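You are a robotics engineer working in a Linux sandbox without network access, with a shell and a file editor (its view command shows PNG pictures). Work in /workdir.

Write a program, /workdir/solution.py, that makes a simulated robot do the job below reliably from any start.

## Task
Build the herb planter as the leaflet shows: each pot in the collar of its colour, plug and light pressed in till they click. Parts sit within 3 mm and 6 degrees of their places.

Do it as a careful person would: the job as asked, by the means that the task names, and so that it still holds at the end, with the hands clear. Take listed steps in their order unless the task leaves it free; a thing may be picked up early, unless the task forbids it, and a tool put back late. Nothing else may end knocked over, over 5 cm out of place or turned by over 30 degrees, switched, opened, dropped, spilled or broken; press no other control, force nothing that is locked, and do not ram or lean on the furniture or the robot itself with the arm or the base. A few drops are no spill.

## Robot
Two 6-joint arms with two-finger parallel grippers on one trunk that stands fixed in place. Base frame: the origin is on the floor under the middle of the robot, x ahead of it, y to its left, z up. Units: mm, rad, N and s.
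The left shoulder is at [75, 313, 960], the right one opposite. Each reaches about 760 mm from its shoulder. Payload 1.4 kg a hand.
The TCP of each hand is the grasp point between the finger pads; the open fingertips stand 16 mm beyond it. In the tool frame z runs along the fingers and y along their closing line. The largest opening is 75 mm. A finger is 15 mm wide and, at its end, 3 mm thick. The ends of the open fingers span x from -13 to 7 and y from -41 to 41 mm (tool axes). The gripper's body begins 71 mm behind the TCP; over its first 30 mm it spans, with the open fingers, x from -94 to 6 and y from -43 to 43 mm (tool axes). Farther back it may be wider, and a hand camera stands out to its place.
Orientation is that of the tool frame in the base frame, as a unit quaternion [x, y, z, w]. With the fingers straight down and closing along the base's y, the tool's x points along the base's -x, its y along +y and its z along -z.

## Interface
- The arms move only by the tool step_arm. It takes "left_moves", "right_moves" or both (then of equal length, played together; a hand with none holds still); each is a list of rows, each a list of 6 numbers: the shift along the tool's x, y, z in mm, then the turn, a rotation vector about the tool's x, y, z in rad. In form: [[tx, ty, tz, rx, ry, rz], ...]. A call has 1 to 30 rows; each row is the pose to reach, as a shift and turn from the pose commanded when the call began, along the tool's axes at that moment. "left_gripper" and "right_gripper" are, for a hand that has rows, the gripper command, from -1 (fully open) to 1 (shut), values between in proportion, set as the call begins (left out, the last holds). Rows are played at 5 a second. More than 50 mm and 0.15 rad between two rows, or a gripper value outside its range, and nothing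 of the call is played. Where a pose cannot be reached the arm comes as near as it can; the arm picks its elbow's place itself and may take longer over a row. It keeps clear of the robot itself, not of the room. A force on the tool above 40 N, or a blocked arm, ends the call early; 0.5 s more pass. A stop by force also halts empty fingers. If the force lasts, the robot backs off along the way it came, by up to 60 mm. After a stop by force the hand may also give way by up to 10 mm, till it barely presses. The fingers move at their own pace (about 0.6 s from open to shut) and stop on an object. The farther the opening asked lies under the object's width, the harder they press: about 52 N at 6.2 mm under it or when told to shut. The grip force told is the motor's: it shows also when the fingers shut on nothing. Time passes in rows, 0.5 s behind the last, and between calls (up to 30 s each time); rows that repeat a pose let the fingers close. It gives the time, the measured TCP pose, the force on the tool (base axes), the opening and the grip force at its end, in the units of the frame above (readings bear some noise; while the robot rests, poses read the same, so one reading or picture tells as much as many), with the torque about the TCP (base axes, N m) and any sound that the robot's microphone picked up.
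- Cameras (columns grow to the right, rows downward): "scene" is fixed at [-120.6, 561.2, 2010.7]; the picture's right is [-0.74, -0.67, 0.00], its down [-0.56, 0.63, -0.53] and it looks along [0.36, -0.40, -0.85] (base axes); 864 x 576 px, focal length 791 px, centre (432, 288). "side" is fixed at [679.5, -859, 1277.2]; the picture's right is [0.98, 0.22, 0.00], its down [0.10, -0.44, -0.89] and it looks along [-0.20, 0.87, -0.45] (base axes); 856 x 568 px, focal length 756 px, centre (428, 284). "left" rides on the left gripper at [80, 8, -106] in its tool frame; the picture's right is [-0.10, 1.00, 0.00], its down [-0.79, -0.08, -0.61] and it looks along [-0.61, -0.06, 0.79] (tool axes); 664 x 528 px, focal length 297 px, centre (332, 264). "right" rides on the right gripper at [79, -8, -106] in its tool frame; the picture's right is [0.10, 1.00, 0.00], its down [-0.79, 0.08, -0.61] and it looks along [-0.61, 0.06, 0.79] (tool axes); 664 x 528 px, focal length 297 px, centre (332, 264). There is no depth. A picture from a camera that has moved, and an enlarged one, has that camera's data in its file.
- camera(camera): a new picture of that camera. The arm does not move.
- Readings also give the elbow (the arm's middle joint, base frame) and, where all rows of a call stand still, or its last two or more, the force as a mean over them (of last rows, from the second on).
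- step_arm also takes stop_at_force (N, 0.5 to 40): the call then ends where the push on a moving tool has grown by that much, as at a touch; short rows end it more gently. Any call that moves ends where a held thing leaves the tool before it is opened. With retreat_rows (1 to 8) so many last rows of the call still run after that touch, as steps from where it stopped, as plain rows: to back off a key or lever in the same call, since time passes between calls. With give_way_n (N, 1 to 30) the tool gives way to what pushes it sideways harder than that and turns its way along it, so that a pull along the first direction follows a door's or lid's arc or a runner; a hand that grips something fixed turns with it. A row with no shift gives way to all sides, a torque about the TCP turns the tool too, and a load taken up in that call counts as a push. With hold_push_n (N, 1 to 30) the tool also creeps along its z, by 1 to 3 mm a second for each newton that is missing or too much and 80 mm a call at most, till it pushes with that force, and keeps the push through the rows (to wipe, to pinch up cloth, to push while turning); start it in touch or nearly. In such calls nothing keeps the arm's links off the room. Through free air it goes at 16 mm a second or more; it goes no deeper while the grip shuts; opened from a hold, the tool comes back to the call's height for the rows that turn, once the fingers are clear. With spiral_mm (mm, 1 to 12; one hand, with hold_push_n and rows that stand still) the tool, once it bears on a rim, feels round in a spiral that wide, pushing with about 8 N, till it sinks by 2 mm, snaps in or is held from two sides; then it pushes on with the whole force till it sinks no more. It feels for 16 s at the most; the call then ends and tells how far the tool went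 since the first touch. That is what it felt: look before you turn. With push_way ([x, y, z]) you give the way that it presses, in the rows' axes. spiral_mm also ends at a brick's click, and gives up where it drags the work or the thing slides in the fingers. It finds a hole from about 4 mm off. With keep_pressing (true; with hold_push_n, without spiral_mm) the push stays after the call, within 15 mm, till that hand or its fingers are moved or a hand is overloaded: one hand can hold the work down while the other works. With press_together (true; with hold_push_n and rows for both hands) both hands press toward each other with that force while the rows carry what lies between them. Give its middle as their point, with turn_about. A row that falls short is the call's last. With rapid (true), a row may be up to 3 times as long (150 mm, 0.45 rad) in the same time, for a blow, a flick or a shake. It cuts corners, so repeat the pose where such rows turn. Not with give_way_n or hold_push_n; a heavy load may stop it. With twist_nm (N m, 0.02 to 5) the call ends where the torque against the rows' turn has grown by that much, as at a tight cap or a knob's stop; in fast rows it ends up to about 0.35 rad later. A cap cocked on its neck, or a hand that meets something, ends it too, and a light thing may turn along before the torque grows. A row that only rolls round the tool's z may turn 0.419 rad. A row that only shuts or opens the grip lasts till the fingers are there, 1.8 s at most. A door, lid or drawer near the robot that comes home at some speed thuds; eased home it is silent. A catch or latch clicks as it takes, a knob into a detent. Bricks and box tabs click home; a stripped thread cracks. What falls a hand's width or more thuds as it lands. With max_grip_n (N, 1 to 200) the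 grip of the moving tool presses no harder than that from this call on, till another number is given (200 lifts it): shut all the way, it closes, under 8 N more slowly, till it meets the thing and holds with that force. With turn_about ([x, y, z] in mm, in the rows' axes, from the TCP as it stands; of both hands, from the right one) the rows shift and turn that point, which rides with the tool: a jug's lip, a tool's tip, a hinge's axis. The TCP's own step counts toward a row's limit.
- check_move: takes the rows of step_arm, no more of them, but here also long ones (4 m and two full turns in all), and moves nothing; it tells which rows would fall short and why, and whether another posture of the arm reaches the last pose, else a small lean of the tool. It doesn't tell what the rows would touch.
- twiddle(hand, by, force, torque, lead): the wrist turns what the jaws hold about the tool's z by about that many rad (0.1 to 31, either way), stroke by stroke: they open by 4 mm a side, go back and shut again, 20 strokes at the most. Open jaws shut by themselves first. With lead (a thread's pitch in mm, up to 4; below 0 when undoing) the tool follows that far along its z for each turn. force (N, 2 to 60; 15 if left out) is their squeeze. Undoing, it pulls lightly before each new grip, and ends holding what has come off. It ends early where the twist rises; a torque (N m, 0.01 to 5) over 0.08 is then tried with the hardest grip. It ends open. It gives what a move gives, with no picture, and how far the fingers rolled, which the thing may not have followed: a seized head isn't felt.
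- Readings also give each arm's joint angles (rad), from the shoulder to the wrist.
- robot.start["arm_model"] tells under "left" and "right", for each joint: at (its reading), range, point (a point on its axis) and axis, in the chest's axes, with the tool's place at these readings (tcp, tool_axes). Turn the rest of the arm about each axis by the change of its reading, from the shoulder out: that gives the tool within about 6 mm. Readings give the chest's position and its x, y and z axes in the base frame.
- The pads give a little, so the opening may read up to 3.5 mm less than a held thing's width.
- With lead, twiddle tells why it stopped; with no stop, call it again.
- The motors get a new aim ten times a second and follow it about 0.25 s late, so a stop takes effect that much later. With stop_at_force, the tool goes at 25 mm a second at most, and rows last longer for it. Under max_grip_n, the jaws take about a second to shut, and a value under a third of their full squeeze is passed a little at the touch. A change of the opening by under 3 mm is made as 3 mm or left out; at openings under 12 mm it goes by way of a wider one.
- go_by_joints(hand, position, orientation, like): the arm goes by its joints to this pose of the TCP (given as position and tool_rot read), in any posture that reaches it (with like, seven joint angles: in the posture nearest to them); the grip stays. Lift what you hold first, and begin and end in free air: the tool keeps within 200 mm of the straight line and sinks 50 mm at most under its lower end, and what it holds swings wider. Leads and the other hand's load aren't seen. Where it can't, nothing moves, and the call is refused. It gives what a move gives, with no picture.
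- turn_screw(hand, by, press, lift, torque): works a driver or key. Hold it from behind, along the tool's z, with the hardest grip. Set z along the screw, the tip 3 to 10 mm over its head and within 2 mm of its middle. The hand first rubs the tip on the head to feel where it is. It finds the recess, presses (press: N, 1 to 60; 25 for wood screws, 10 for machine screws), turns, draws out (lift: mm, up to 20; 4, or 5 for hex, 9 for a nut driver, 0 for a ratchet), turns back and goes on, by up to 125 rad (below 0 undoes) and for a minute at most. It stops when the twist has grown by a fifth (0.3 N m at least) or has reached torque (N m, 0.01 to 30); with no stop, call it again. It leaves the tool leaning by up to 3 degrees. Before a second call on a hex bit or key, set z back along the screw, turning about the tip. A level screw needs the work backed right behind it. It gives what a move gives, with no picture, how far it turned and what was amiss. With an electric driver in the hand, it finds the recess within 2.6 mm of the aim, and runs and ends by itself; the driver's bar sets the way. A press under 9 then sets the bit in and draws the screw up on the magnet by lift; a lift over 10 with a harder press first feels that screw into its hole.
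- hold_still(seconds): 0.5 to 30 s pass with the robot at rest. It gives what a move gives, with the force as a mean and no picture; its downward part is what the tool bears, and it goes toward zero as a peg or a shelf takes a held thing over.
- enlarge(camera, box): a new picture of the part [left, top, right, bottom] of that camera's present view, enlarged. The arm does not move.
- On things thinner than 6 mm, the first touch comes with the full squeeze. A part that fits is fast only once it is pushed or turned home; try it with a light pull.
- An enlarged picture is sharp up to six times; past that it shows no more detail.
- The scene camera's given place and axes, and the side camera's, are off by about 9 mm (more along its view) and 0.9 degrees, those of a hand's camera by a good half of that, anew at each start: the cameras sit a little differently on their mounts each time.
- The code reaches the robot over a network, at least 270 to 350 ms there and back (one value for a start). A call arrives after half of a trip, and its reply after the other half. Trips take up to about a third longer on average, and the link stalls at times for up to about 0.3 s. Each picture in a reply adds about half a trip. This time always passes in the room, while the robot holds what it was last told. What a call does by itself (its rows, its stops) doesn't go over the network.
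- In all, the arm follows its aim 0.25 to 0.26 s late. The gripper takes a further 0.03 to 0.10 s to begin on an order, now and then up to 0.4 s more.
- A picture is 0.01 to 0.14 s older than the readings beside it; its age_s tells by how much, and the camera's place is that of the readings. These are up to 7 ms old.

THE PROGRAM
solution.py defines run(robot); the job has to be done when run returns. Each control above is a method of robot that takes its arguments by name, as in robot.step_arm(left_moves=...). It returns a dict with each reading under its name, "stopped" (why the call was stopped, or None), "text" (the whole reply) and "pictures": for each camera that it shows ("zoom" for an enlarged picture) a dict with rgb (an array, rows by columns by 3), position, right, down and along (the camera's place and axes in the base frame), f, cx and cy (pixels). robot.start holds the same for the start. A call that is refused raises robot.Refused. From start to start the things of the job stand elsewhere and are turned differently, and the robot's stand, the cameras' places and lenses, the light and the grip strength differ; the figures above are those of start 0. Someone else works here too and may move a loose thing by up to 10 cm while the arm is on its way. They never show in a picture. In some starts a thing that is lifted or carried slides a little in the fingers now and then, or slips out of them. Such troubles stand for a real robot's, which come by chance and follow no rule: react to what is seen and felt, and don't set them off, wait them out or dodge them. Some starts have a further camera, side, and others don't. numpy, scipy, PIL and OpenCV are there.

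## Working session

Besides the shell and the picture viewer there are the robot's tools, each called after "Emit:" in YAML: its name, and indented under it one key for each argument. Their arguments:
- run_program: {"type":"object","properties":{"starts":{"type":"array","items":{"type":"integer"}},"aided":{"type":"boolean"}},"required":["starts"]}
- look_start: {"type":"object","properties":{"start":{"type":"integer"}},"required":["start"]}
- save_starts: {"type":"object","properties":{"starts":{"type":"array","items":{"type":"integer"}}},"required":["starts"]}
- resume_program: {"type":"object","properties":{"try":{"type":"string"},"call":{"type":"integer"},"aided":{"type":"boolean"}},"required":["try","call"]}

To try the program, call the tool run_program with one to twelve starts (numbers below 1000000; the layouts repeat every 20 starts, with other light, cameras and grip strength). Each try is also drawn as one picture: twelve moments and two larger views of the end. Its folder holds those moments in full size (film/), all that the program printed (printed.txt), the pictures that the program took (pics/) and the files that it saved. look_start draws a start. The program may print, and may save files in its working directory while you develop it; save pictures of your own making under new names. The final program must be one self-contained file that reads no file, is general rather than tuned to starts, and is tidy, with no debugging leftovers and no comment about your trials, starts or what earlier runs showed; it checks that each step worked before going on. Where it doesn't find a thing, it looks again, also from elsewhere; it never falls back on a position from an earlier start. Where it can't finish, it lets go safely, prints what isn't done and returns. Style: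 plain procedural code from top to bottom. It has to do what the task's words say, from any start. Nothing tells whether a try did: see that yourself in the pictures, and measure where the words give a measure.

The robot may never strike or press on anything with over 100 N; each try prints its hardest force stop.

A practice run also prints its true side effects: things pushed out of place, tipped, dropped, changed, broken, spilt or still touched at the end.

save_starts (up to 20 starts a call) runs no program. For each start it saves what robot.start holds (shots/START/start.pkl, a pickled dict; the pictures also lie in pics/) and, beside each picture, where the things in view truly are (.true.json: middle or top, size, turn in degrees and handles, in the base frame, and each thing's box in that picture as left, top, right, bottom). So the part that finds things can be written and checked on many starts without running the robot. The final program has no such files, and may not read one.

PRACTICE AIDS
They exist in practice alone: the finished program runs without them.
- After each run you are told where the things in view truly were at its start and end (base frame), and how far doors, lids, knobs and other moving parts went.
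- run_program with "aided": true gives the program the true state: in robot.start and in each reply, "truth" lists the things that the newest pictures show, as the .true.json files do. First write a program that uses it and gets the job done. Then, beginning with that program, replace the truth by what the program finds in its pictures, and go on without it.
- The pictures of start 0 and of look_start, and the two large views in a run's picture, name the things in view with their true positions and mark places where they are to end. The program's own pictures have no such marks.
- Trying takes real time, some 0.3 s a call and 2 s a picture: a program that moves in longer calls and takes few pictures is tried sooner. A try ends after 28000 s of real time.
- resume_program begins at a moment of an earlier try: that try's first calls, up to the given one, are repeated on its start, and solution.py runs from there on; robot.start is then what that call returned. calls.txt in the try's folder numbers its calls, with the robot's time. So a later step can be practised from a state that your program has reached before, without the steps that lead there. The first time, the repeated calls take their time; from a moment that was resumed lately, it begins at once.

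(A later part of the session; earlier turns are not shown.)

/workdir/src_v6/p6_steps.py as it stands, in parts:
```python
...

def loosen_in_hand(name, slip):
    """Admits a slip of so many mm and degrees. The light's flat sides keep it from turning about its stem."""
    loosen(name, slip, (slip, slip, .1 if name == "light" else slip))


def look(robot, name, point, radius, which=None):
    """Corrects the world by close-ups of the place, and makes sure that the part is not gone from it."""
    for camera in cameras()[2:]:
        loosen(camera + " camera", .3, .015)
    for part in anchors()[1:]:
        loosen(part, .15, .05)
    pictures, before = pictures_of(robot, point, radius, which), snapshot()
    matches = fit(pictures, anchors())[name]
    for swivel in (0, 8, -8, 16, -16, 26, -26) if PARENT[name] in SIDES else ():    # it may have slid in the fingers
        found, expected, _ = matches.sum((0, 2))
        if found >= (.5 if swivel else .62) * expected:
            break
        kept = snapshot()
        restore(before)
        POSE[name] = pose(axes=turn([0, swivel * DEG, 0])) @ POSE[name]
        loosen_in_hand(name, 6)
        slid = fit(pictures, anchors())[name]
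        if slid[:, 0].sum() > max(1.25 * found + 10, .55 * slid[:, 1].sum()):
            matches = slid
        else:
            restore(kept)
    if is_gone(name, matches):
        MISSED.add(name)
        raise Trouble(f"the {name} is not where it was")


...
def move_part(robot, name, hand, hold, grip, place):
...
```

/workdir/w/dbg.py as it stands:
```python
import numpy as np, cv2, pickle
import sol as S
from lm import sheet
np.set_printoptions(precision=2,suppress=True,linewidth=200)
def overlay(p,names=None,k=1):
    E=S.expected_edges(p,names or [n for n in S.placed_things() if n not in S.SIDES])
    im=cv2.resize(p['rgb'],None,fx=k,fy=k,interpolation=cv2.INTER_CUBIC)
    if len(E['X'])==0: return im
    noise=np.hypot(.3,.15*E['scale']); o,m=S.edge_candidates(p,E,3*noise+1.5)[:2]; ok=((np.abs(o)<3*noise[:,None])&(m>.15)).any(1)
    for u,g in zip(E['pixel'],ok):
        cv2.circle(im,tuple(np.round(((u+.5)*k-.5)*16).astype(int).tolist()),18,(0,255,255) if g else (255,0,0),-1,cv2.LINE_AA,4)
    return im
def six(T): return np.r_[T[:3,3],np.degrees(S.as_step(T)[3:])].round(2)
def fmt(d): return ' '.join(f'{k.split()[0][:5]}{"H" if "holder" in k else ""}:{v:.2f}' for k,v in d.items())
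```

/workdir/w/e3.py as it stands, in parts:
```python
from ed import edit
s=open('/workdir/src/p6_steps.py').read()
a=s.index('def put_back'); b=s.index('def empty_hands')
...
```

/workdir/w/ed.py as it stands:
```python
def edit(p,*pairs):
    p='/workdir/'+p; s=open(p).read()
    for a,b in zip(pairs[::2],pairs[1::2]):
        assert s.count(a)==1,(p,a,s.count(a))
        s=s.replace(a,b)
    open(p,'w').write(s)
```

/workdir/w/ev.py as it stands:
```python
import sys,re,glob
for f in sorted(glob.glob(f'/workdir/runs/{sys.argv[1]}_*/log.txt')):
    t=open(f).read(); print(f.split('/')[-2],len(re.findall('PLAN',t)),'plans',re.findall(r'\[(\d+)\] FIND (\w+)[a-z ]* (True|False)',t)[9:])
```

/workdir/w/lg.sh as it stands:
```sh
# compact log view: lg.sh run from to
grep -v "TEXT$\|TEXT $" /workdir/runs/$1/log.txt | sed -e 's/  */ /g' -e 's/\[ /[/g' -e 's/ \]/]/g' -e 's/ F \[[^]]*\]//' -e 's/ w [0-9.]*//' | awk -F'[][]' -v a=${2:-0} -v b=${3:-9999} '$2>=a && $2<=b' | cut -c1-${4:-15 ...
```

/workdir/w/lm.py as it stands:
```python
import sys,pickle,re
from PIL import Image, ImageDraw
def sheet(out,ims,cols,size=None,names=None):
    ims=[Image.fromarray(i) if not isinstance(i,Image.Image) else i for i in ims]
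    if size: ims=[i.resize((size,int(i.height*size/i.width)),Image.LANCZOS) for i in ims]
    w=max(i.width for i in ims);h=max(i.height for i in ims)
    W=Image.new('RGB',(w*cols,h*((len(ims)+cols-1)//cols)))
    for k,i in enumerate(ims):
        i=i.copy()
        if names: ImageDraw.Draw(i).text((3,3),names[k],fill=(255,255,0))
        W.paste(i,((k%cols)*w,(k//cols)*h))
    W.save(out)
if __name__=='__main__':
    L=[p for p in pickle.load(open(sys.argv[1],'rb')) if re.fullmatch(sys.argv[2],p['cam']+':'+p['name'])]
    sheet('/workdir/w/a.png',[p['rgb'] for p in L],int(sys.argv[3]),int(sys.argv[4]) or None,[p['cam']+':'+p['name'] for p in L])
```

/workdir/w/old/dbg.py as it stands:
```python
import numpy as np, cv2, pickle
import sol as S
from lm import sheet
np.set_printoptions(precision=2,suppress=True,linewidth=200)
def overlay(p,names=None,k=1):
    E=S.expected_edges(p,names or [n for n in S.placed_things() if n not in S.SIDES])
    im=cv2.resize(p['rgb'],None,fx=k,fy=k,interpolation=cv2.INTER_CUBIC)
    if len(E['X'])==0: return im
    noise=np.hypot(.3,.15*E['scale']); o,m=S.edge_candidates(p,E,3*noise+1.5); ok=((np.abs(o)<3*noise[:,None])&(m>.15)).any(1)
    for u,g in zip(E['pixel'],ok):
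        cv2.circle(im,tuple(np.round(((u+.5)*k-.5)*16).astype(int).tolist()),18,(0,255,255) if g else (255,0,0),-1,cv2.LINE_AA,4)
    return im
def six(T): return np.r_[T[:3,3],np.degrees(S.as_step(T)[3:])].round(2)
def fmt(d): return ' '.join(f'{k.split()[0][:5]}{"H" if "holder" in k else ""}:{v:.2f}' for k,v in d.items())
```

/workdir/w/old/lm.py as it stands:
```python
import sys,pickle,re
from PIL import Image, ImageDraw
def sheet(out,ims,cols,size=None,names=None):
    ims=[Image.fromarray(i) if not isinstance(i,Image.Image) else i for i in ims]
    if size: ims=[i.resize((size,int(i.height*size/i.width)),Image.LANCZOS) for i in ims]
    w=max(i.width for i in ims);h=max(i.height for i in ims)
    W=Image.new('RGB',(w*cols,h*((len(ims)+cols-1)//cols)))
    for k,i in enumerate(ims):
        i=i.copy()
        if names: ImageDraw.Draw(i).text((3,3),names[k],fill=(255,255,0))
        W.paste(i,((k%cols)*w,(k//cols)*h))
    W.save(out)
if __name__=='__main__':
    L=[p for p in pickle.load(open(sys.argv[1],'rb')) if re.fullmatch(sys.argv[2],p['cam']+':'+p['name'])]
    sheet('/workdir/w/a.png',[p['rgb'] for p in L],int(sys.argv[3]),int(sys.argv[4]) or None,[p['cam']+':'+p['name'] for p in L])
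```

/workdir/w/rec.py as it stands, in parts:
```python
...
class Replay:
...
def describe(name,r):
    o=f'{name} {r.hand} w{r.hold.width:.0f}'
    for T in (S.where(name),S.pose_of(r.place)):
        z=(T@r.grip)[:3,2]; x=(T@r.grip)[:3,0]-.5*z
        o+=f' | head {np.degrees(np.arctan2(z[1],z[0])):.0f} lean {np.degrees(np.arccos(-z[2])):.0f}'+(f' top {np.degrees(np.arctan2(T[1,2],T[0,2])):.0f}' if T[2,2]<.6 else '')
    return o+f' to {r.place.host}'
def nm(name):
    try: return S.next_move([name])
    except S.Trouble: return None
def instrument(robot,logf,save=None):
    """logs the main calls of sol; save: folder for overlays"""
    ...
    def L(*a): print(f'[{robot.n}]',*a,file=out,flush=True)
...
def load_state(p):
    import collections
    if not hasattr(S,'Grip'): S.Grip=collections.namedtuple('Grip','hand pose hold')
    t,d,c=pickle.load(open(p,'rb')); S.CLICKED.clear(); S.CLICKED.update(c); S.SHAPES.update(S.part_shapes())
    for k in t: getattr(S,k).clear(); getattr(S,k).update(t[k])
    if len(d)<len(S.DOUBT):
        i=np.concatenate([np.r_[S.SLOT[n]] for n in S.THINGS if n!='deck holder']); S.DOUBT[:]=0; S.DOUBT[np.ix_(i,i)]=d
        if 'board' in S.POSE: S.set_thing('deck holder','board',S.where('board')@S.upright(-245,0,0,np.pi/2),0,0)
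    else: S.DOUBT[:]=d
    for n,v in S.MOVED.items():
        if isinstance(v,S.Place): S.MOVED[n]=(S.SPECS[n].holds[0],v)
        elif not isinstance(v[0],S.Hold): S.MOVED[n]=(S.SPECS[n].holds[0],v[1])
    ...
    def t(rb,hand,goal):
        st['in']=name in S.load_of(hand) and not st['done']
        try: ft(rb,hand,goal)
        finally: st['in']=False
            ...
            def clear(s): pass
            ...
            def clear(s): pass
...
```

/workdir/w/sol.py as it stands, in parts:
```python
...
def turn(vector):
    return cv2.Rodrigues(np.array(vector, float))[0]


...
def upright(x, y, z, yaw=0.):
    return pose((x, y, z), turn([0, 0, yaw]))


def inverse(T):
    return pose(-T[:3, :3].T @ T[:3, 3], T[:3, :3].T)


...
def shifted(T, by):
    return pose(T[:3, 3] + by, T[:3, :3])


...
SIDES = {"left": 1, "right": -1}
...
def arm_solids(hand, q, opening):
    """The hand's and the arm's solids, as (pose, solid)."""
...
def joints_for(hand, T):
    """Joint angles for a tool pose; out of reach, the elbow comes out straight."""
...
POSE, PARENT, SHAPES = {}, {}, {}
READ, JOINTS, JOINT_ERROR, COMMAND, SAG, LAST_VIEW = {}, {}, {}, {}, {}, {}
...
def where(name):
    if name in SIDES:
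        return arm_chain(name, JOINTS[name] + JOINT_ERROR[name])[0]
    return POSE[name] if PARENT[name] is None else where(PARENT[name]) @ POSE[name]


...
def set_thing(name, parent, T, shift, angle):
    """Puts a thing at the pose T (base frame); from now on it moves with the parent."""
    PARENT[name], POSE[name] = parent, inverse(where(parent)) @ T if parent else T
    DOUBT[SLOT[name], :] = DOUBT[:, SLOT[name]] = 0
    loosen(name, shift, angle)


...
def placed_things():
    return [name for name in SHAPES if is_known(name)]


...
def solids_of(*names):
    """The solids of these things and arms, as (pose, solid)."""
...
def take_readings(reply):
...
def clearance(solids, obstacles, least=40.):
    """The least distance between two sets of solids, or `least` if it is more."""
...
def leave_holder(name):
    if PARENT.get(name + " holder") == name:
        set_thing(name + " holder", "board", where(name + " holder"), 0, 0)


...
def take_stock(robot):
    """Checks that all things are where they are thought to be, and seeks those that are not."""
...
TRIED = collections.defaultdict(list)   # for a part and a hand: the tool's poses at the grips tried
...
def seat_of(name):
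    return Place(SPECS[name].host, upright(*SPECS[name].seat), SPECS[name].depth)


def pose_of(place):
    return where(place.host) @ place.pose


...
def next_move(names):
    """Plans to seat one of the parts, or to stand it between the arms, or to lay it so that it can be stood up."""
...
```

```bash
cd /workdir; python - <<'E'
import sys; sys.path.insert(0,'w')
from ed import edit
edit('src/p6_steps.py',
'''    for swivel in (0, 8, -8, 16, -16, 26, -26) if PARENT[name] in SIDES else ():    # it may have slid in the fingers
''','''    swivels, slip = ((0, 8, -8, 16, -16, 26, -26), 6) if PARENT[name] in SIDES else ((0,), 3)
    for swivel in swivels:      # it may have slid in the fingers, or shifted where it stands
''','''        loosen_in_hand(name, 6)
''','''        loosen_in_hand(name, slip)
''')
E
sh w/mk.sh; cd w; cat > t4.py <<'E'
import rec,sol as S,sys,numpy as np,glob,re,io
run,N=sys.argv[1],int(sys.argv[2])
ns=sorted(int(re.findall(r'state(\d+)',f)[0]) for f in glob.glob(f'/workdir/runs/{run}/state[0-9]*.pkl')); n=[k for k in ns if k<N][-1]
R=rec.Replay(f'/workdir/runs/{run}/rec.pkl'); rec.load_state(f'/workdir/runs/{run}/state{n}.pkl'); R.n=n; R.L=R.L[:N+1]
S.READ['stopped']=None
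o=io.StringIO(); rec.save_state=lambda n:None; rec.instrument(R,o)
S.play=lambda *a,**k:None; S.settle=lambda *a,**k:None
pf=S.pictures_of
def po(robot,point,radius,which=None):
    while R.n+1<len(R.L) and R.L[R.n+1][0]=='step_arm': R.n+=1; S.take_readings(R.L[R.n][2])
    return pf(robot,point,radius,which)
S.pictures_of=po
def tr(*a):
    if R.n+1<len(R.L) and R.L[R.n+1][0]=='step_arm': R.n+=1; S.take_readings(R.L[R.n][2])
S.travel=tr
try:
    S.take_stock(R); S.move_part(R,*S.next_move([sys.argv[3]]))
except (EOFError,S.Trouble) as e: print(repr(e),R.n)
print('\n'.join(l[:150] for l in o.getvalue().split('\n') if 'fit' in l and sys.argv[3][:3] in l))
E
python t4.py 047_start86 332 gauge; python t4.py 046_start49 367 gauge; cd ..; sh w/lg.sh 046_start118 425 452 150 | grep -v "travel\|glide"; sh w/lg.sh 047_start61 180 199 150 | grep -v "travel\|glide"
```

```text
Trouble('the fingers did not meet the gauge squarely') 332
[323]  fit lesc dec:0/0/0 gau:63/112/8 at [591.9 278.8 763.4   1.7   1.  -90.3]  dL [ 0.4 -0.4  0.2]
[323]  fit lesc dec:0/0/0 gau:89/111/0 at [591.  275.1 761.8   0.3   0.4 -90.3]  dL [ 0.3 -0.5  0.2]
[329]  fit lesc dec:0/0/0 gau:79/106/0 at [591.  275.  761.7   0.3   0.3 -90.3]  dL [ 0.4 -1.6 -0.1]
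[332]  fit le dec:0/0/0 gau:67/78/0 at [590.9 274.8 761.7   0.2   0.2 -90.3]  dL [0.2 0.1 0.2]
Trouble('the fingers did not meet the gauge squarely') 367
[357]  fit lesc dec:0/0/0 gau:64/113/8 at [589.5 279.7 760.7   2.6   1.  -90.2]  dL [ 0.3 -1.1 -0.1]
[357]  fit lesc dec:0/0/0 gau:87/113/0 at [588.  276.9 758.6   1.6   0.6 -90.2]  dL [ 0.3 -0.5  1.7]
[363]  fit lesc dec:0/0/0 gau:58/113/7 at [589.7 279.9 760.9   2.7   1.  -90.2]  dL [ 1.  -1.3  1.3]
[363]  fit lesc dec:0/0/0 gau:77/112/0 at [587.2 275.2 759.    0.2   0.  -90.2]  dL [ 0.9 -1.2  1.5]
[367]  fit le dec:0/0/0 gau:13/75/12 at [589.6 279.8 760.8   2.7   1.  -90.2]  dL [-0.7  0.   0.3]
[367]  fit le dec:0/0/0 gau:52/76/0 at [588.6 275.  759.1   1.4  -1.4 -90.3]  dL [-0.6  0.   0. ]
[425] fit leriscsi dec:279/350/0 gau:64/116/9 off [-1.4 1.5 1.4 0.8 0.7 0.2] dL [-0.1 -0. 0.] dR [1.3 0.9 1.4]
[425] fit leriscsi dec:277/350/0 gau:64/116/9 off [-1.6 1.8 1.5 1.1 0.9 0.2] dL [-0.1 -0. 0.] dR [1.3 0.9 1.4]
[427] grip r (19,) 18.9 0.0
[432] fit leriscsi dec:281/332/0 gau:163/251/8 off [-1.3 0.5 0.8 0.2 -0.1 0.2] dL [-0.4 -0.1 -0.1] dR [-0.7 -0.6 -0.8]
[432] STATE 432
[439] fit sc tro:88/93/0 
[439] fit sc tro:104/110/0 
[439] fit le tro:78/110/4 dL [-1.8 0.3 2.1]
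[439] fit ri tro:44/77/0 dR [-0.2 -1. -1.3]
[439] fit si tro:140/185/4 
[439] STOCK done: ['deck', 'parsl', 'chive', 'thyme', 'basil', 'gauge']
[439] PLAN plug right w27 | head -1 lean 35 | head -0 lean 35 to deck t 1612
[441] grip r (44.6,) 44.9 0.0
[444] fit risc dec:20/34/0 plu:101/104/0 at [504.4 -317.5 757.6 -0.6 -0.2 -90.1] dR [-0. 0.8 0.6]
[449] settle r miss [-0.3 1.1 -1.6] 
[451] fit risc dec:22/34/0 plu:0/113/113 at [504.4 -317.5 757.6 -0.6 -0.2 -90.1] dR [0.1 0. -0.2]
[451] PRINT Trouble: the plug is not where it was
[451] STATE 451
[186] fit sc tro:3/3/0 
[186] fit sc tro:3/3/0 
[186] fit le tro:0/0/0 dL [-1.9 0.9 -0.1]
[186] fit ri tro:78/115/0 dR [-1.4 1.6 1.2]
[186] fit si tro:107/115/3 
[186] STOCK done: ['deck', 'parsl']
[186] PLAN chive pot right w51 | head 22 lean 40 | head 52 lean 40 to deck t 574
[188] grip r (68.9,) 68.5 0.1
[191] fit risc dec:100/141/0 chi:202/214/6 at [435.2 -317.3 761.2 0.1 -0.1 -90.1] dR [1.7 -1.6 -1.1]
[196] settle r miss [-0.4 -0.2 1.1] 
[198] fit risc dec:60/88/1 chi:1/183/141 at [435.1 -317.2 761.2 0.1 -0.1 -90.1] dR [-0.5 1. 0.1]
[198] PRINT Trouble: the chive pot is not where it was
[198] STATE 198
```

```bash
cd /workdir; sed -i 's/loosen_in_hand/admit_slip/g' src/p6_steps.py w/t1.py; sh w/mk.sh; cp w/sol.py solution.py; awk 'length>120' solution.py | wc -l; python -m pyflakes solution.py 2>&1 | head; python -c "import ast;ast.parse(open('solution.py').read())"; wc -l solution.py; grep -n "open(\|import " solution.py
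```

```text
0
python3.13: No module named pyflakes
1574 solution.py
7:import collections
8:import contextlib
9:import functools
10:import itertools
12:import cv2
13:import numpy as np
14:from scipy.spatial import ConvexHull
15:from scipy.spatial.transform import Rotation
```

Emit:
run_program:
  starts: [120,121,122,123,124,125,126,127,128,129,130,131]

```text
start 120: the program ran to its end; ended at 1573 s after 678 calls; force stops 0; side effects: none; picture: runs/050_start120/film.png
truly, at the start (base frame, mm): pot deck middle [550.0, 175.0, 780.0], turned 0.0 degrees; basil net pot middle [430.0, -400.0, 791.0], turned -90.0 degrees; thyme net pot middle [425.0, 280.0, 791.0], turned -90.0 degrees; chive net pot middle [430.0, -315.0, 791.0], turned -90.0 degrees; parsley net pot middle [510.0, 280.0, 791.0], turned -90.0 degrees; water gauge middle [585.0, 280.0, 806.0], turned -90.0 degrees; filler plug middle [505.0, -320.0, 772.0], turned -90.0 degrees; planter light middle [597.0, -360.0, 851.0], turned -90.0 degrees
truly, at the end (base frame, mm): pot deck middle [578.0, -71.0, 830.0], turned -90.0 degrees; basil net pot middle [580.0, 54.0, 822.0], turned -67.0 degrees; thyme net pot middle [580.0, -12.0, 822.0], turned -151.0 degrees; chive net pot middle [579.0, -76.0, 822.0], turned -34.0 degrees; parsley net pot middle [579.0, -141.0, 822.0], turned -139.0 degrees; water gauge middle [599.0, -205.0, 831.0], turned -157.0 degrees; filler plug middle [558.0, -204.0, 835.0], turned -91.0 degrees; planter light middle [605.0, -70.0, 887.0], turned -91.0 degrees
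truly, parts that move: nutcracker lever turns from -95 (shut) to 0 (open) degrees: -95 at the start, -95 to -95 on the way, -95 at the end
Trouble: the deck is not where it was
The planter is built.

start 121: the program ran to its end; ended at 1276 s after 527 calls; force stops 0; side effects: none; picture: runs/050_start121/film.png
truly, at the start (base frame, mm): pot deck middle [550.0, 175.0, 780.0], turned 0.0 degrees; basil net pot middle [430.0, -400.0, 791.0], turned -90.0 degrees; thyme net pot middle [425.0, 280.0, 791.0], turned -90.0 degrees; chive net pot middle [430.0, -315.0, 791.0], turned -90.0 degrees; parsley net pot middle [510.0, 280.0, 791.0], turned -90.0 degrees; water gauge middle [585.0, 280.0, 806.0], turned -90.0 degrees; filler plug middle [505.0, -320.0, 772.0], turned -90.0 degrees; planter light middle [597.0, -360.0, 851.0], turned -90.0 degrees
truly, at the end (base frame, mm): pot deck middle [579.0, -70.0, 830.0], turned -90.0 degrees; basil net pot middle [580.0, 56.0, 822.0], turned -61.0 degrees; thyme net pot middle [580.0, -10.0, 822.0], turned -83.0 degrees; chive net pot middle [580.0, -75.0, 822.0], turned -61.0 degrees; parsley net pot middle [579.0, -140.0, 822.0], turned -105.0 degrees; water gauge middle [599.0, -202.0, 831.0], turned -148.0 degrees; filler plug middle [562.0, -306.0, 772.0], turned -90.0 degrees; planter light middle [597.0, -360.0, 851.0], turned -90.0 degrees
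truly, parts that move: nutcracker lever turns from -95 (shut) to 0 (open) degrees: -95 at the start, -95 to -95 on the way, -95 at the end
Trouble: neither hand can take the plug
Trouble: neither hand can take the plug
Trouble: neither hand can take the plug
Trouble: neither hand can take the plug
Trouble: neither hand can take the plug
Not done: plug, light

start 122: the program ran to its end; ended at 1314 s after 555 calls; force stops 0; side effects: none; picture: runs/050_start122/film.png
truly, at the start (base frame, mm): pot deck middle [550.0, 175.0, 780.0], turned 0.0 degrees; basil net pot middle [430.0, -400.0, 791.0], turned -90.0 degrees; thyme net pot middle [425.0, 280.0, 791.0], turned -90.0 degrees; chive net pot middle [430.0, -315.0, 791.0], turned -90.0 degrees; parsley net pot middle [510.0, 280.0, 791.0], turned -90.0 degrees; water gauge middle [585.0, 280.0, 806.0], turned -90.0 degrees; filler plug middle [505.0, -320.0, 772.0], turned -90.0 degrees; planter light middle [597.0, -360.0, 851.0], turned -90.0 degrees; planter board middle [550.0, -70.0, 778.0], turned -90.0 degrees; herb trough middle [590.0, -70.0, 796.0], turned -90.0 degrees
truly, at the end (base frame, mm): pot deck middle [580.0, -69.0, 830.0], turned -90.0 degrees; basil net pot middle [581.0, 56.0, 822.0], turned -69.0 degrees; thyme net pot middle [580.0, -10.0, 822.0], turned -75.0 degrees; chive net pot middle [580.0, -75.0, 822.0], turned -60.0 degrees; parsley net pot middle [579.0, -140.0, 822.0], turned -150.0 degrees; water gauge middle [600.0, -202.0, 831.0], turned -157.0 degrees; filler plug middle [559.0, -202.0, 835.0], turned -91.0 degrees; planter light middle [605.0, -71.0, 887.0], turned -90.0 degrees
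truly, parts that move: nutcracker lever turns from -95 (shut) to 0 (open) degrees: -95 at the start, -95 to -95 on the way, -95 at the end
The planter is built.

start 123: the program ran to its end; ended at 1463 s after 597 calls; force stops 0; side effects: none; picture: runs/050_start123/film.png
truly, at the start (base frame, mm): pot deck middle [550.0, 175.0, 780.0], turned 0.0 degrees; basil net pot middle [430.0, -400.0, 791.0], turned -90.0 degrees; thyme net pot middle [425.0, 280.0, 791.0], turned -90.0 degrees; chive net pot middle [430.0, -315.0, 791.0], turned -90.0 degrees; parsley net pot middle [510.0, 280.0, 791.0], turned -90.0 degrees; water gauge middle [585.0, 280.0, 806.0], turned -90.0 degrees; filler plug middle [505.0, -320.0, 772.0], turned -90.0 degrees; planter light middle [597.0, -360.0, 851.0], turned -90.0 degrees
truly, at the end (base frame, mm): pot deck middle [578.0, -70.0, 830.0], turned -90.0 degrees; basil net pot middle [578.0, 55.0, 822.0], turned 16.0 degrees; thyme net pot middle [578.0, -10.0, 822.0], turned -75.0 degrees; chive net pot middle [579.0, -75.0, 822.0], turned -52.0 degrees; parsley net pot middle [578.0, -140.0, 822.0], turned -150.0 degrees; water gauge middle [600.0, -203.0, 831.0], turned -157.0 degrees; filler plug middle [559.0, -203.0, 835.0], turned -90.0 degrees; planter light middle [603.0, -70.0, 887.0], turned -90.0 degrees
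truly, parts that move: nutcracker lever turns from -95 (shut) to 0 (open) degrees: -95 at the start, -95 to -95 on the way, -95 at the end
The planter is built.

start 124: the program ran to its end; ended at 1291 s after 568 calls; force stops 0; side effects: none; picture: runs/050_start124/film.png
truly, at the start (base frame, mm): pot deck middle [550.0, 175.0, 780.0], turned 0.0 degrees; basil net pot middle [430.0, -400.0, 791.0], turned -90.0 degrees; thyme net pot middle [425.0, 280.0, 791.0], turned -90.0 degrees; chive net pot middle [430.0, -315.0, 791.0], turned -90.0 degrees; parsley net pot middle [510.0, 280.0, 791.0], turned -90.0 degrees; water gauge middle [585.0, 280.0, 806.0], turned -90.0 degrees; filler plug middle [505.0, -320.0, 772.0], turned -90.0 degrees; planter light middle [597.0, -360.0, 851.0], turned -90.0 degrees
truly, at the end (base frame, mm): pot deck middle [580.0, -71.0, 830.0], turned -90.0 degrees; basil net pot middle [580.0, 54.0, 822.0], turned -60.0 degrees; thyme net pot middle [580.0, -12.0, 822.0], turned -75.0 degrees; chive net pot middle [580.0, -76.0, 822.0], turned -67.0 degrees; parsley net pot middle [580.0, -142.0, 822.0], turned -150.0 degrees; water gauge middle [601.0, -204.0, 831.0], turned -165.0 degrees; filler plug middle [560.0, -204.0, 835.0], turned -90.0 degrees; planter light middle [605.0, -70.0, 887.0], turned -90.0 degrees
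truly, parts that move: nutcracker lever turns from -95 (shut) to 0 (open) degrees: -95 at the start, -95 to -95 on the way, -95 at the end
The planter is built.

start 125: the program ran to its end; ended at 1355 s after 584 calls; force stops 0; side effects: none; picture: runs/050_start125/film.png
truly, at the start (base frame, mm): pot deck middle [550.0, 175.0, 780.0], turned 0.0 degrees; basil net pot middle [430.0, -400.0, 791.0], turned -90.0 degrees; thyme net pot middle [425.0, 280.0, 791.0], turned -90.0 degrees; chive net pot middle [430.0, -315.0, 791.0], turned -90.0 degrees; parsley net pot middle [510.0, 280.0, 791.0], turned -90.0 degrees; water gauge middle [585.0, 280.0, 806.0], turned -90.0 degrees; filler plug middle [505.0, -320.0, 772.0], turned -90.0 degrees; planter light middle [597.0, -360.0, 851.0], turned -90.0 degrees
truly, at the end (base frame, mm): pot deck middle [579.0, -69.0, 830.0], turned -90.0 degrees; basil net pot middle [580.0, 56.0, 822.0], turned 8.0 degrees; thyme net pot middle [579.0, -10.0, 822.0], turned -157.0 degrees; chive net pot middle [580.0, -75.0, 822.0], turned -7.0 degrees; parsley net pot middle [580.0, -140.0, 822.0], turned -140.0 degrees; water gauge middle [601.0, -202.0, 831.0], turned -151.0 degrees; filler plug middle [560.0, -202.0, 835.0], turned -91.0 degrees; planter light middle [605.0, -70.0, 887.0], turned -90.0 degrees
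truly, parts that move: nutcracker lever turns from -95 (shut) to 0 (open) degrees: -95 at the start, -95 to -95 on the way, -95 at the end
The planter is built.

start 126: the program ran to its end; ended at 1676 s after 726 calls; force stops 0; side effects: none; picture: runs/050_start126/film.png
truly, at the start (base frame, mm): pot deck middle [550.0, 175.0, 780.0], turned 0.0 degrees; basil net pot middle [430.0, -400.0, 791.0], turned -90.0 degrees; thyme net pot middle [425.0, 280.0, 791.0], turned -90.0 degrees; chive net pot middle [430.0, -315.0, 791.0], turned -90.0 degrees; parsley net pot middle [510.0, 280.0, 791.0], turned -90.0 degrees; water gauge middle [585.0, 280.0, 806.0], turned -90.0 degrees; filler plug middle [505.0, -320.0, 772.0], turned -90.0 degrees; planter light middle [597.0, -360.0, 851.0], turned -90.0 degrees
truly, at the end (base frame, mm): pot deck middle [578.0, -72.0, 830.0], turned -90.0 degrees; basil net pot middle [579.0, 53.0, 822.0], turned 11.0 degrees; thyme net pot middle [579.0, -12.0, 822.0], turned -83.0 degrees; chive net pot middle [577.0, -77.0, 822.0], turned -30.0 degrees; parsley net pot middle [577.0, -141.0, 822.0], turned -150.0 degrees; water gauge middle [598.0, -205.0, 831.0], turned -103.0 degrees; filler plug middle [558.0, -205.0, 835.0], turned -91.0 degrees; planter light middle [604.0, -71.0, 887.0], turned -90.0 degrees
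truly, parts that move: nutcracker lever turns from -95 (shut) to 0 (open) degrees: -95 at the start, -95 to -95 on the way, -95 at the end; cherry stoner plunger slides from 0 (shut) to 34 (open) mm: -0 at the start, -0 to -0 on the way, -0 at the end
Trouble: the gauge is not where it was
The planter is built.

start 127: the program ran to its end; ended at 1352 s after 584 calls; force stops 0; side effects: none; picture: runs/050_start127/film.png
truly, at the start (base frame, mm): pot deck middle [550.0, 175.0, 780.0], turned 0.0 degrees; basil net pot middle [430.0, -400.0, 791.0], turned -90.0 degrees; thyme net pot middle [425.0, 280.0, 791.0], turned -90.0 degrees; chive net pot middle [430.0, -315.0, 791.0], turned -90.0 degrees; parsley net pot middle [510.0, 280.0, 791.0], turned -90.0 degrees; water gauge middle [585.0, 280.0, 806.0], turned -90.0 degrees; filler plug middle [505.0, -320.0, 772.0], turned -90.0 degrees; planter light middle [597.0, -360.0, 851.0], turned -90.0 degrees
truly, at the end (base frame, mm): pot deck middle [579.0, -71.0, 830.0], turned -90.0 degrees; basil net pot middle [580.0, 54.0, 822.0], turned 8.0 degrees; thyme net pot middle [580.0, -11.0, 822.0], turned -82.0 degrees; chive net pot middle [580.0, -75.0, 822.0], turned -15.0 degrees; parsley net pot middle [580.0, -140.0, 822.0], turned -97.0 degrees; water gauge middle [600.0, -204.0, 831.0], turned -151.0 degrees; filler plug middle [559.0, -204.0, 835.0], turned -90.0 degrees; planter light middle [604.0, -70.0, 887.0], turned -90.0 degrees
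truly, parts that move: nutcracker lever turns from -95 (shut) to 0 (open) degrees: -95 at the start, -95 to -95 on the way, -95 at the end
The planter is built.

start 128: the program ran to its end; ended at 1534 s after 643 calls; force stops 0; side effects: none; picture: runs/050_start128/film.png
truly, at the start (base frame, mm): pot deck middle [550.0, 175.0, 780.0], turned 0.0 degrees; basil net pot middle [430.0, -400.0, 791.0], turned -90.0 degrees; thyme net pot middle [425.0, 280.0, 791.0], turned -90.0 degrees; chive net pot middle [430.0, -315.0, 791.0], turned -90.0 degrees; parsley net pot middle [510.0, 280.0, 791.0], turned -90.0 degrees; water gauge middle [585.0, 280.0, 806.0], turned -90.0 degrees; filler plug middle [505.0, -320.0, 772.0], turned -90.0 degrees; planter light middle [597.0, -360.0, 851.0], turned -90.0 degrees
truly, at the end (base frame, mm): pot deck middle [579.0, -72.0, 830.0], turned -90.0 degrees; basil net pot middle [580.0, 54.0, 822.0], turned -61.0 degrees; thyme net pot middle [579.0, -12.0, 822.0], turned -83.0 degrees; chive net pot middle [580.0, -77.0, 822.0], turned -60.0 degrees; parsley net pot middle [579.0, -142.0, 822.0], turned -105.0 degrees; water gauge middle [599.0, -205.0, 831.0], turned -149.0 degrees; filler plug middle [559.0, -205.0, 835.0], turned -91.0 degrees; planter light middle [605.0, -71.0, 887.0], turned -90.0 degrees
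truly, parts that move: nutcracker lever turns from -95 (shut) to 0 (open) degrees: -95 at the start, -95 to -95 on the way, -95 at the end
The planter is built.

start 129: the program ran to its end; ended at 1588 s after 686 calls; force stops 0; side effects: none; picture: runs/050_start129/film.png
truly, at the start (base frame, mm): pot deck middle [550.0, 175.0, 780.0], turned 0.0 degrees; basil net pot middle [430.0, -400.0, 791.0], turned -90.0 degrees; thyme net pot middle [425.0, 280.0, 791.0], turned -90.0 degrees; chive net pot middle [430.0, -315.0, 791.0], turned -90.0 degrees; parsley net pot middle [510.0, 280.0, 791.0], turned -90.0 degrees; water gauge middle [585.0, 280.0, 806.0], turned -90.0 degrees; filler plug middle [505.0, -320.0, 772.0], turned -90.0 degrees; planter light middle [597.0, -360.0, 851.0], turned -90.0 degrees
truly, at the end (base frame, mm): pot deck middle [580.0, -69.0, 830.0], turned -90.0 degrees; basil net pot middle [581.0, 56.0, 822.0], turned 19.0 degrees; thyme net pot middle [581.0, -10.0, 822.0], turned -157.0 degrees; chive net pot middle [579.0, -75.0, 822.0], turned -49.0 degrees; parsley net pot middle [580.0, -140.0, 822.0], turned -140.0 degrees; water gauge middle [600.0, -202.0, 831.0], turned -158.0 degrees; filler plug middle [560.0, -202.0, 835.0], turned -91.0 degrees; planter light middle [605.0, -70.0, 887.0], turned -90.0 degrees
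truly, parts that move: nutcracker lever turns from -95 (shut) to 0 (open) degrees: -95 at the start, -95 to -95 on the way, -95 at the end
Trouble: the deck is not where it was
Trouble: the right arm fell short: stopped in row 7 (right hand): the held thing left the tool; the commanded pose is now the measured one
The planter is built.

start 130: the program ran to its end; ended at 1345 s after 581 calls; force stops 0; side effects: none; picture: runs/050_start130/film.png
truly, at the start (base frame, mm): pot deck middle [550.0, 175.0, 780.0], turned 0.0 degrees; basil net pot middle [430.0, -400.0, 791.0], turned -90.0 degrees; thyme net pot middle [425.0, 280.0, 791.0], turned -90.0 degrees; chive net pot middle [430.0, -315.0, 791.0], turned -90.0 degrees; parsley net pot middle [510.0, 280.0, 791.0], turned -90.0 degrees; water gauge middle [585.0, 280.0, 806.0], turned -90.0 degrees; filler plug middle [505.0, -320.0, 772.0], turned -90.0 degrees; planter light middle [597.0, -360.0, 851.0], turned -90.0 degrees
truly, at the end (base frame, mm): pot deck middle [580.0, -70.0, 830.0], turned -90.0 degrees; basil net pot middle [580.0, 55.0, 822.0], turned -71.0 degrees; thyme net pot middle [580.0, -10.0, 822.0], turned -75.0 degrees; chive net pot middle [580.0, -75.0, 822.0], turned -34.0 degrees; parsley net pot middle [580.0, -140.0, 822.0], turned -97.0 degrees; water gauge middle [601.0, -203.0, 831.0], turned -144.0 degrees; filler plug middle [560.0, -203.0, 835.0], turned -91.0 degrees; planter light middle [605.0, -70.0, 887.0], turned -90.0 degrees
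truly, parts that move: hand coffee mill crank turns from 0 (shut) to 360 (open) degrees: 0 at the start, 0 to 0 on the way, 0 at the end; nutcracker lever turns from -95 (shut) to 0 (open) degrees: -95 at the start, -95 to -95 on the way, -95 at the end
The planter is built.

start 131: the program ran to its end; ended at 1469 s after 633 calls; force stops 0; side effects: none; picture: runs/050_start131/film.png
truly, at the start (base frame, mm): pot deck middle [550.0, 175.0, 780.0], turned 0.0 degrees; basil net pot middle [430.0, -400.0, 791.0], turned -90.0 degrees; thyme net pot middle [425.0, 280.0, 791.0], turned -90.0 degrees; chive net pot middle [430.0, -315.0, 791.0], turned -90.0 degrees; parsley net pot middle [510.0, 280.0, 791.0], turned -90.0 degrees; water gauge middle [585.0, 280.0, 806.0], turned -90.0 degrees; filler plug middle [505.0, -320.0, 772.0], turned -90.0 degrees; planter light middle [597.0, -360.0, 851.0], turned -90.0 degrees; planter board middle [550.0, -70.0, 778.0], turned -90.0 degrees; herb trough middle [590.0, -70.0, 796.0], turned -90.0 degrees
truly, at the end (base frame, mm): pot deck middle [580.0, -70.0, 830.0], turned -90.0 degrees; basil net pot middle [581.0, 54.0, 822.0], turned -68.0 degrees; thyme net pot middle [580.0, -11.0, 822.0], turned -84.0 degrees; chive net pot middle [580.0, -76.0, 822.0], turned -53.0 degrees; parsley net pot middle [579.0, -141.0, 822.0], turned -105.0 degrees; water gauge middle [600.0, -203.0, 831.0], turned -151.0 degrees; filler plug middle [559.0, -203.0, 835.0], turned -91.0 degrees; planter light middle [604.0, -71.0, 887.0], turned -90.0 degrees
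truly, parts that move: nutcracker lever turns from -95 (shut) to 0 (open) degrees: -95 at the start, -95 to -95 on the way, -95 at the end
The planter is built.
```

View /workdir/runs/050_start121/film.png

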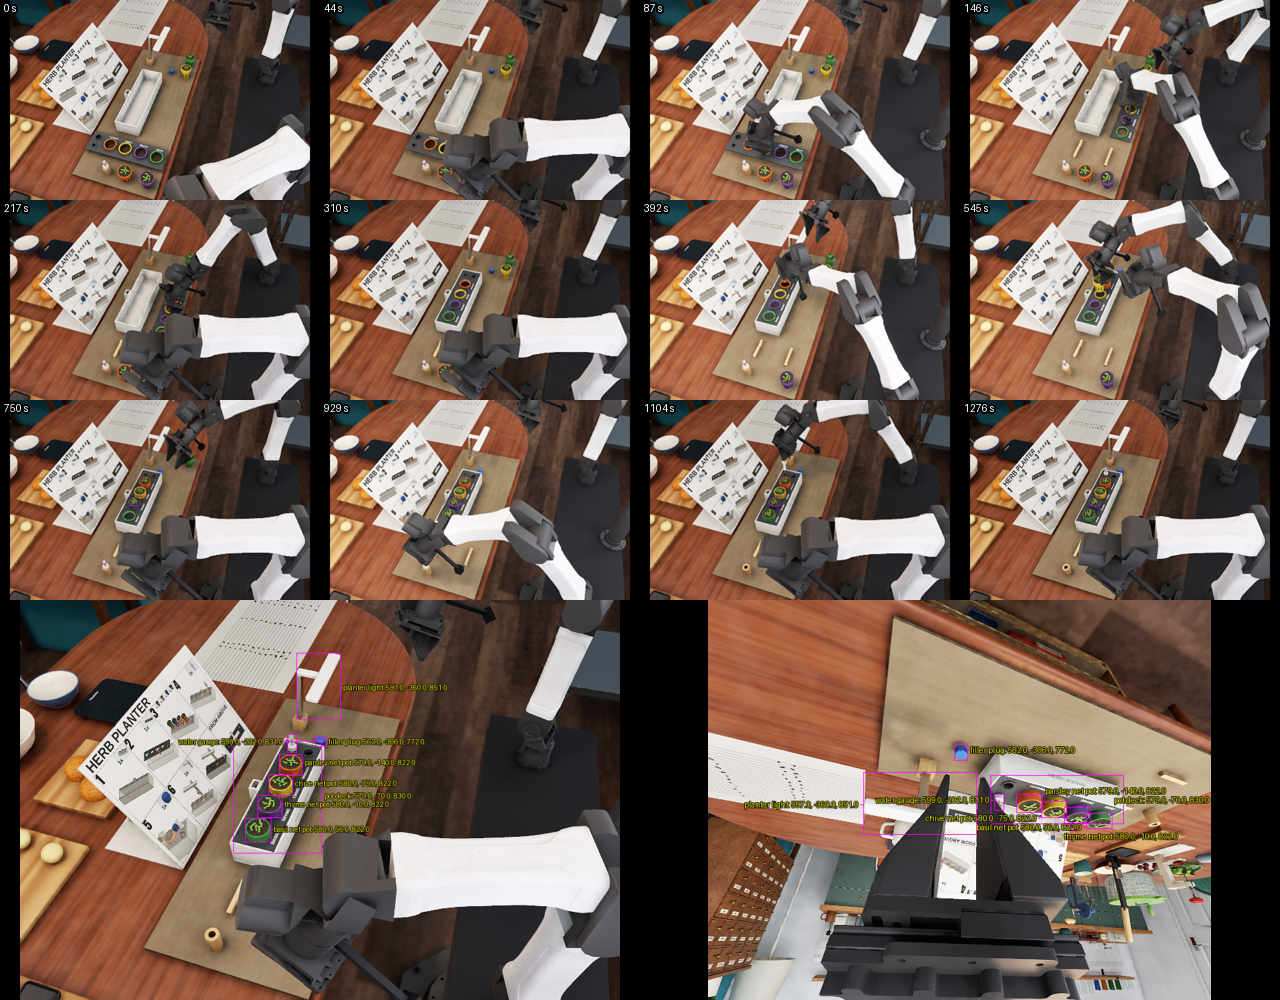

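```bash
cd /workdir/w; cat k3.py; cat k12.py
```

```text
import rec,sol as S,numpy as np,re,time,sys,glob
for run in sys.argv[1].split(','):
    run=f'/workdir/runs/{run}'
    t=open(run+'/log.txt').read()
    for name in S.SPECS:
        if 'PLAN '+name not in t or len(sys.argv)>2 and name[:3] not in sys.argv[2]: continue
        i=t.index('PLAN '+name); n=int(re.findall(r'STATE (\d+)',t[:i])[-1]); 
        if n==0:
            n=int(re.findall(r'STATE (\d+)',t[i:])[0]); rec.load_state(f'{run}/state{n}.pkl'); S.set_thing('deck','board',S.where('board')@S.upright(-245,0,12,np.pi/2),1,1)
        else: rec.load_state(f'{run}/state{n}.pkl')
        t0=time.time()
        p=rec.nm(name)
        print(run[-7:],p and rec.describe(name,p),f'{time.time()-t0:.0f}s',flush=True)
import rec,sol as S,numpy as np,re,sys
D=S.DEG
for run in sys.argv[1].split(','):
    t=open(f'/workdir/runs/{run}/log.txt').read(); i=t.index('PLAN deck'); n=int(re.findall(r'STATE (\d+)',t[i:])[0])
    rec.load_state(f'/workdir/runs/{run}/state{n}.pkl'); S.set_thing('deck','board',S.where('board')@S.upright(-245,0,12,np.pi/2),1,1)
    name='deck'; hold=S.SPECS[name].holds[0]; place=S.seat_of(name); goal=S.pose_of(place); start=S.where(name)
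    print(run,'mount',S.where('left mount')[:3,3].round())
    for lean in (35,40,45,50,55):
        o=''
        for hd in np.arange(45,91,7.5):
            g=S.grip_on(hold,hd*D,lean*D); h='left'
            sl=min(S.slack(h,T) for P in(start,goal) for T in (P@g,S.shifted(P@g,33*S.UP),S.backed_off(P@g,45)))
            o+=' %.0f: %.2f %.0f/%.0f'%(hd,sl,S.crowding(h,start@g,hold.width+18,S.solids_at(name,start),S.obstacles_for(h,[name])),S.crowding(h,goal@g,hold.width+7,S.solids_at(name,goal)+S.solids_of('trough'),S.obstacles_for(h,[name,'trough'])))
        print(lean,o)
```

```bash
cd /workdir/w; cat > k13.py <<'E'
import rec,sol as S,numpy as np,re,time,sys
run=f'/workdir/runs/{sys.argv[1]}'; t=open(run+'/log.txt').read()
for name in S.SPECS:
    if name[:3] not in sys.argv[2]: continue
    i=t.index('PLAN '+name); n=int(re.findall(r'STATE (\d+)',t[:i])[-1])
    if n==0: n=int(re.findall(r'STATE (\d+)',t[i:])[0])
    for r in (55,80,100):
        o=''
        for a in range(0,360,30):
            rec.load_state(f'{run}/state{n}.pkl'); S.TRIED.clear()
            if name=='deck': S.set_thing('deck','board',S.where('board')@S.upright(-245,0,12,np.pi/2),1,1)
            S.leave_holder(name)
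            T=S.shifted(S.where(name),r*S.turn([0,0,a*S.DEG])[:,0]); S.set_thing(name,'board',T,1,1)
            p=(S.inverse(S.where('board'))@T)[:2,3]
            if S.clearance(S.solids_of(name),S.solids_of(*[k for k in S.placed_things() if k not in(name,'board','deck holder')]))<3: o+='   x'; continue
            if (abs(p)>S.BOARD-5).any(): S.set_thing(name,'board',S.shifted(T,-11*S.UP),1,1); e='_'
            else: e=' '
            pl=rec.nm(name)
            o+=' '+e+(' -' if not pl else pl.hand[0]+pl.place.host[0])
        print(name[:5].ljust(5),'%3d'%r,o,flush=True)
E
echo "          $(printf '%4d' 0 30 60 90 120 150 180 210 240 270 300 330)"; (timeout 560 python k13.py 047_start48 plu,chi,gau,dec > k13a.txt &  timeout 560 python k13.py 047_start48 bas,par,thy > k13b.txt; wait); cat k13a.txt k13b.txt; for r in ../runs/04[0-7]*/log.txt; do grep -A40 "not where it was" $r | grep -m1 "FIND.*True" | sed 's/  */ /g' | cut -c1-60; done
```

```text
             0  30  60  90 120 150 180 210 240 270 300 330
deck   55   lb  lt   x   x   x  lt  lt  lt   x   x   x  lb
deck   80   lb   x   x   x   x   x  rt   x   x   x   x   x
deck  100   lb   x   x   x   x   x  rt   x   x   x   x   x
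chive  55    x  rd  rd  rd  rd _rd _rd _rd   x   x   x  rd
chive  80    x  rd  rd  rd  rd _rd _rd _rd   x   x   x  rd
chive 100    x  rd  rd  rd _rd _rd _rd _rd   x   x   x  rd
gauge  55   lb  lb _lb _lb _lb  lb  lb  lb  lb  lb  lb  lb
gauge  80   lb _lb _lb _lb _lb _lb  lb  rd  rd  lb  lb  lb
gauge 100   lb _lb _lb _lb _lb _lb  rd  rd  rd  rd  lb  lb
plug   55    -  rd  rd  rd  rd  rd  rd  rd  rd  rd  rd  rd
plug   80    -   -   -  rd  rd  rd  rd  rd  rd  rd  rd   -
plug  100    -   -   x  rd  rd  rd  rd  rd  rd  rd  rd   -
parsl  55    x   x _ld _ld _ld   x   x   x  rd  rd  ld   x
parsl  80    x   x _ld _ld _ld   x   x   x  rd  rd  ld   x
parsl 100    x _ld _ld _ld _ld   x   x   x  rd  rd  ld  ld
thyme  55   ld  ld _ld _ld _ld _ld _ld _ld  rd  ld  ld  ld
thyme  80   ld  ld _ld _ld _ld _ld _rd _rd _rd  rd  ld  ld
thyme 100   ld _ld _ld _ld _ld _ld _rd _rd _rd  rd  ld  ld
basil  55   rd  rd  rd  rd  rd _rd _rd _rd  rd  rd  rd  rd
basil  80   rd  rd  rd  rd  rd _rd _rd _rd _rd _rd _rd  rd
basil 100   rd   x   x  rd _ld _rd _rd _rd _rd _rd _rd  rd
[88] FIND deck True [ 448.5 -118.8 761.4 0.2 -0.2 -89.7]
[273] FIND thyme pot True [431.1 194.1 760.1 -0. -0.2 -90.3]
[235] FIND chive pot True [ 502.8 -272.6 758.9 0.1 -0.2 -90.
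[654] FIND light True [ 640.4 -356.5 761.6 2.4 -1.9 -90.1]
[458] FIND plug True [ 476.3 -397.2 757.3 0. -0. -90.1]
[374] FIND gauge True [588.3 278.5 761. 1.2 1. -90.2]
[205] FIND chive pot True [ 496.4 -275.6 761.4 -0. 0.3 -90.1
[339] FIND gauge True [591.8 279.1 763.8 1.8 1.3 -90.2]
```

```bash
cd /workdir/w; cat > k14.py <<'E'
import rec,sol as S,numpy as np,re,time,sys
for run in sys.argv[1].split(','):
    run=f'/workdir/runs/{run}'; t=open(run+'/log.txt').read(); name='plug'
    i=t.index('PLAN '+name); n=int(re.findall(r'STATE (\d+)',t[:i])[-1])
    rec.load_state(f'{run}/state{n}.pkl'); S.TRIED.clear()
    S.set_thing(name,'board',S.shifted(S.where(name),(57,14,0)),1,1)
    S.leave_holder('light'); S.set_thing('light','trough',S.shifted(S.pose_of(S.seat_of('light')),4*S.UP),1,1)
    t0=time.time(); p=rec.nm(name); o=p and rec.describe(name,p)
    if p:
        T=S.pose_of(p.place)@p.grip
        o+=' room %s'%[round(S.clearance(S.arm_solids(p.hand,S.joints_for(p.hand,S.shifted(T,u*S.UP)),34),S.solids_of('light'))) for u in (0,15,33)]
    print(run[-8:],o,f'{time.time()-t0:.0f}s',flush=True)
E
python k14.py 047_start48,047_start56,047_start61,047_start73,047_start75,047_start86,047_start94,047_start101; cd ..; for r in 047_start48 047_start61 047_start73 047_start86; do grep -B12 "PRESSED.*light" runs/$r/log.txt | grep "fit" | tail -1 | sed 's/  */ /g' | cut -c1-110;  done; sh w/lg.sh 047_start73 0 999 130 | grep -B14 "PRESSED.*light" | head -40
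```

```text
_start48 plug right w27 | head -1 lean 46 | head 44 lean 45 to deck room [13, 5, 7] 2s
_start56 plug right w27 | head -1 lean 45 | head 52 lean 45 to deck room [13, 6, 7] 2s
_start61 plug right w27 | head -1 lean 44 | head 52 lean 45 to deck room [14, 7, 7] 2s
_start73 plug right w27 | head -2 lean 46 | head 52 lean 45 to deck room [13, 6, 7] 3s
_start75 plug right w27 | head -0 lean 45 | head 44 lean 45 to deck room [13, 4, 7] 3s
_start86 plug right w27 | head -1 lean 45 | head 52 lean 45 to deck room [14, 7, 7] 2s
_start94 plug right w27 | head -1 lean 45 | head 52 lean 45 to deck room [13, 7, 7] 2s
start101 plug right w27 | head -0 lean 45 | head 52 lean 45 to deck room [14, 8, 8] 2s
[600] fit lescsi tro:300/317/6 lig:321/427/0 off [ 0.2 0.3 1.4 0.5 -0.3 0.1] dL [ 0.9 -0.1 0.5]
[631] fit lescsi tro:298/317/17 lig:285/295/0 off [-0.3 0.3 1.6 -0. 0. 0.1] dL [-0. -0. 0.]
[560] fit lescsi tro:365/375/0 lig:254/268/0 off [-1.2 -0.4 0.7 -0.5 0.1 0.2] dL [0.2 0.2 0.2]
[589] fit lescsi tro:357/388/16 lig:274/306/0 off [-0.1 0.3 1.9 0.4 -0.3 -0. ] dL [ 0.6 -0.3 0.4]
[535] fit scsi tro:108/121/1 lig:220/242/0 inhand [0.1 -11.4 175.3 -89.5 89.6 53.4] 
[536] travel r miss [-2.1 -2.5 8.2] off [1.5 -0.4 68.3 0.5 0.3 0.7] 
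[537] travel l miss [-0.6 3.3 5.6] 
[538] settle r miss [-0.2 0.5 0.6] off [-0.7 0.1 60.6 0. 0.1 0.2] 
[541] fit lescsi tro:414/429/0 lig:249/262/0 off [-6.1 -0.9 61.1 0.1 0.6 0.4] dL [1.9 0.5 0.6]
[543] settle r miss [-1.7 -0.2 -4.] off [0.5 -3.2 38.9 -0.5 -0.1 0.1] 
[546] fit lescsi tro:391/405/0 lig:283/305/0 off [0.7 -2.8 39.6 -0.4 -0.2 0.1] dL [0. 0.1 0.2]
[548] settle r miss [-0.4 0.9 -0.8] off [-1. -0.5 42.2 -0.1 0. 0.1] 
[551] fit lescsi tro:391/409/0 lig:282/305/0 off [0.5 -0.4 41.1 -0.3 0.2 -0.] dL [0.4 -0.1 0.4]
[553] feel_in r miss [-2. -0.2 -14.4] off [1.5 -7.9 19.8 -1.9 -0.4 0.2] 
[556] fit lescsi tro:375/389/0 lig:272/290/0 off [-0.7 -0.8 19.7 0.4 -0.1 0.3] dL [-0.6 -0.3 0.2]
[557] glide r miss [0.6 1.9 4.3] off [-2.4 1.2 1.4 0.2 0.1 0.2] 
[560] fit lescsi tro:365/375/0 lig:254/268/0 off [-1.2 -0.4 0.7 -0.5 0.1 0.2] dL [0.2 0.2 0.2]
[563] TEXT heard: snap
[563] PRESSED {'light', 'plug'}
```

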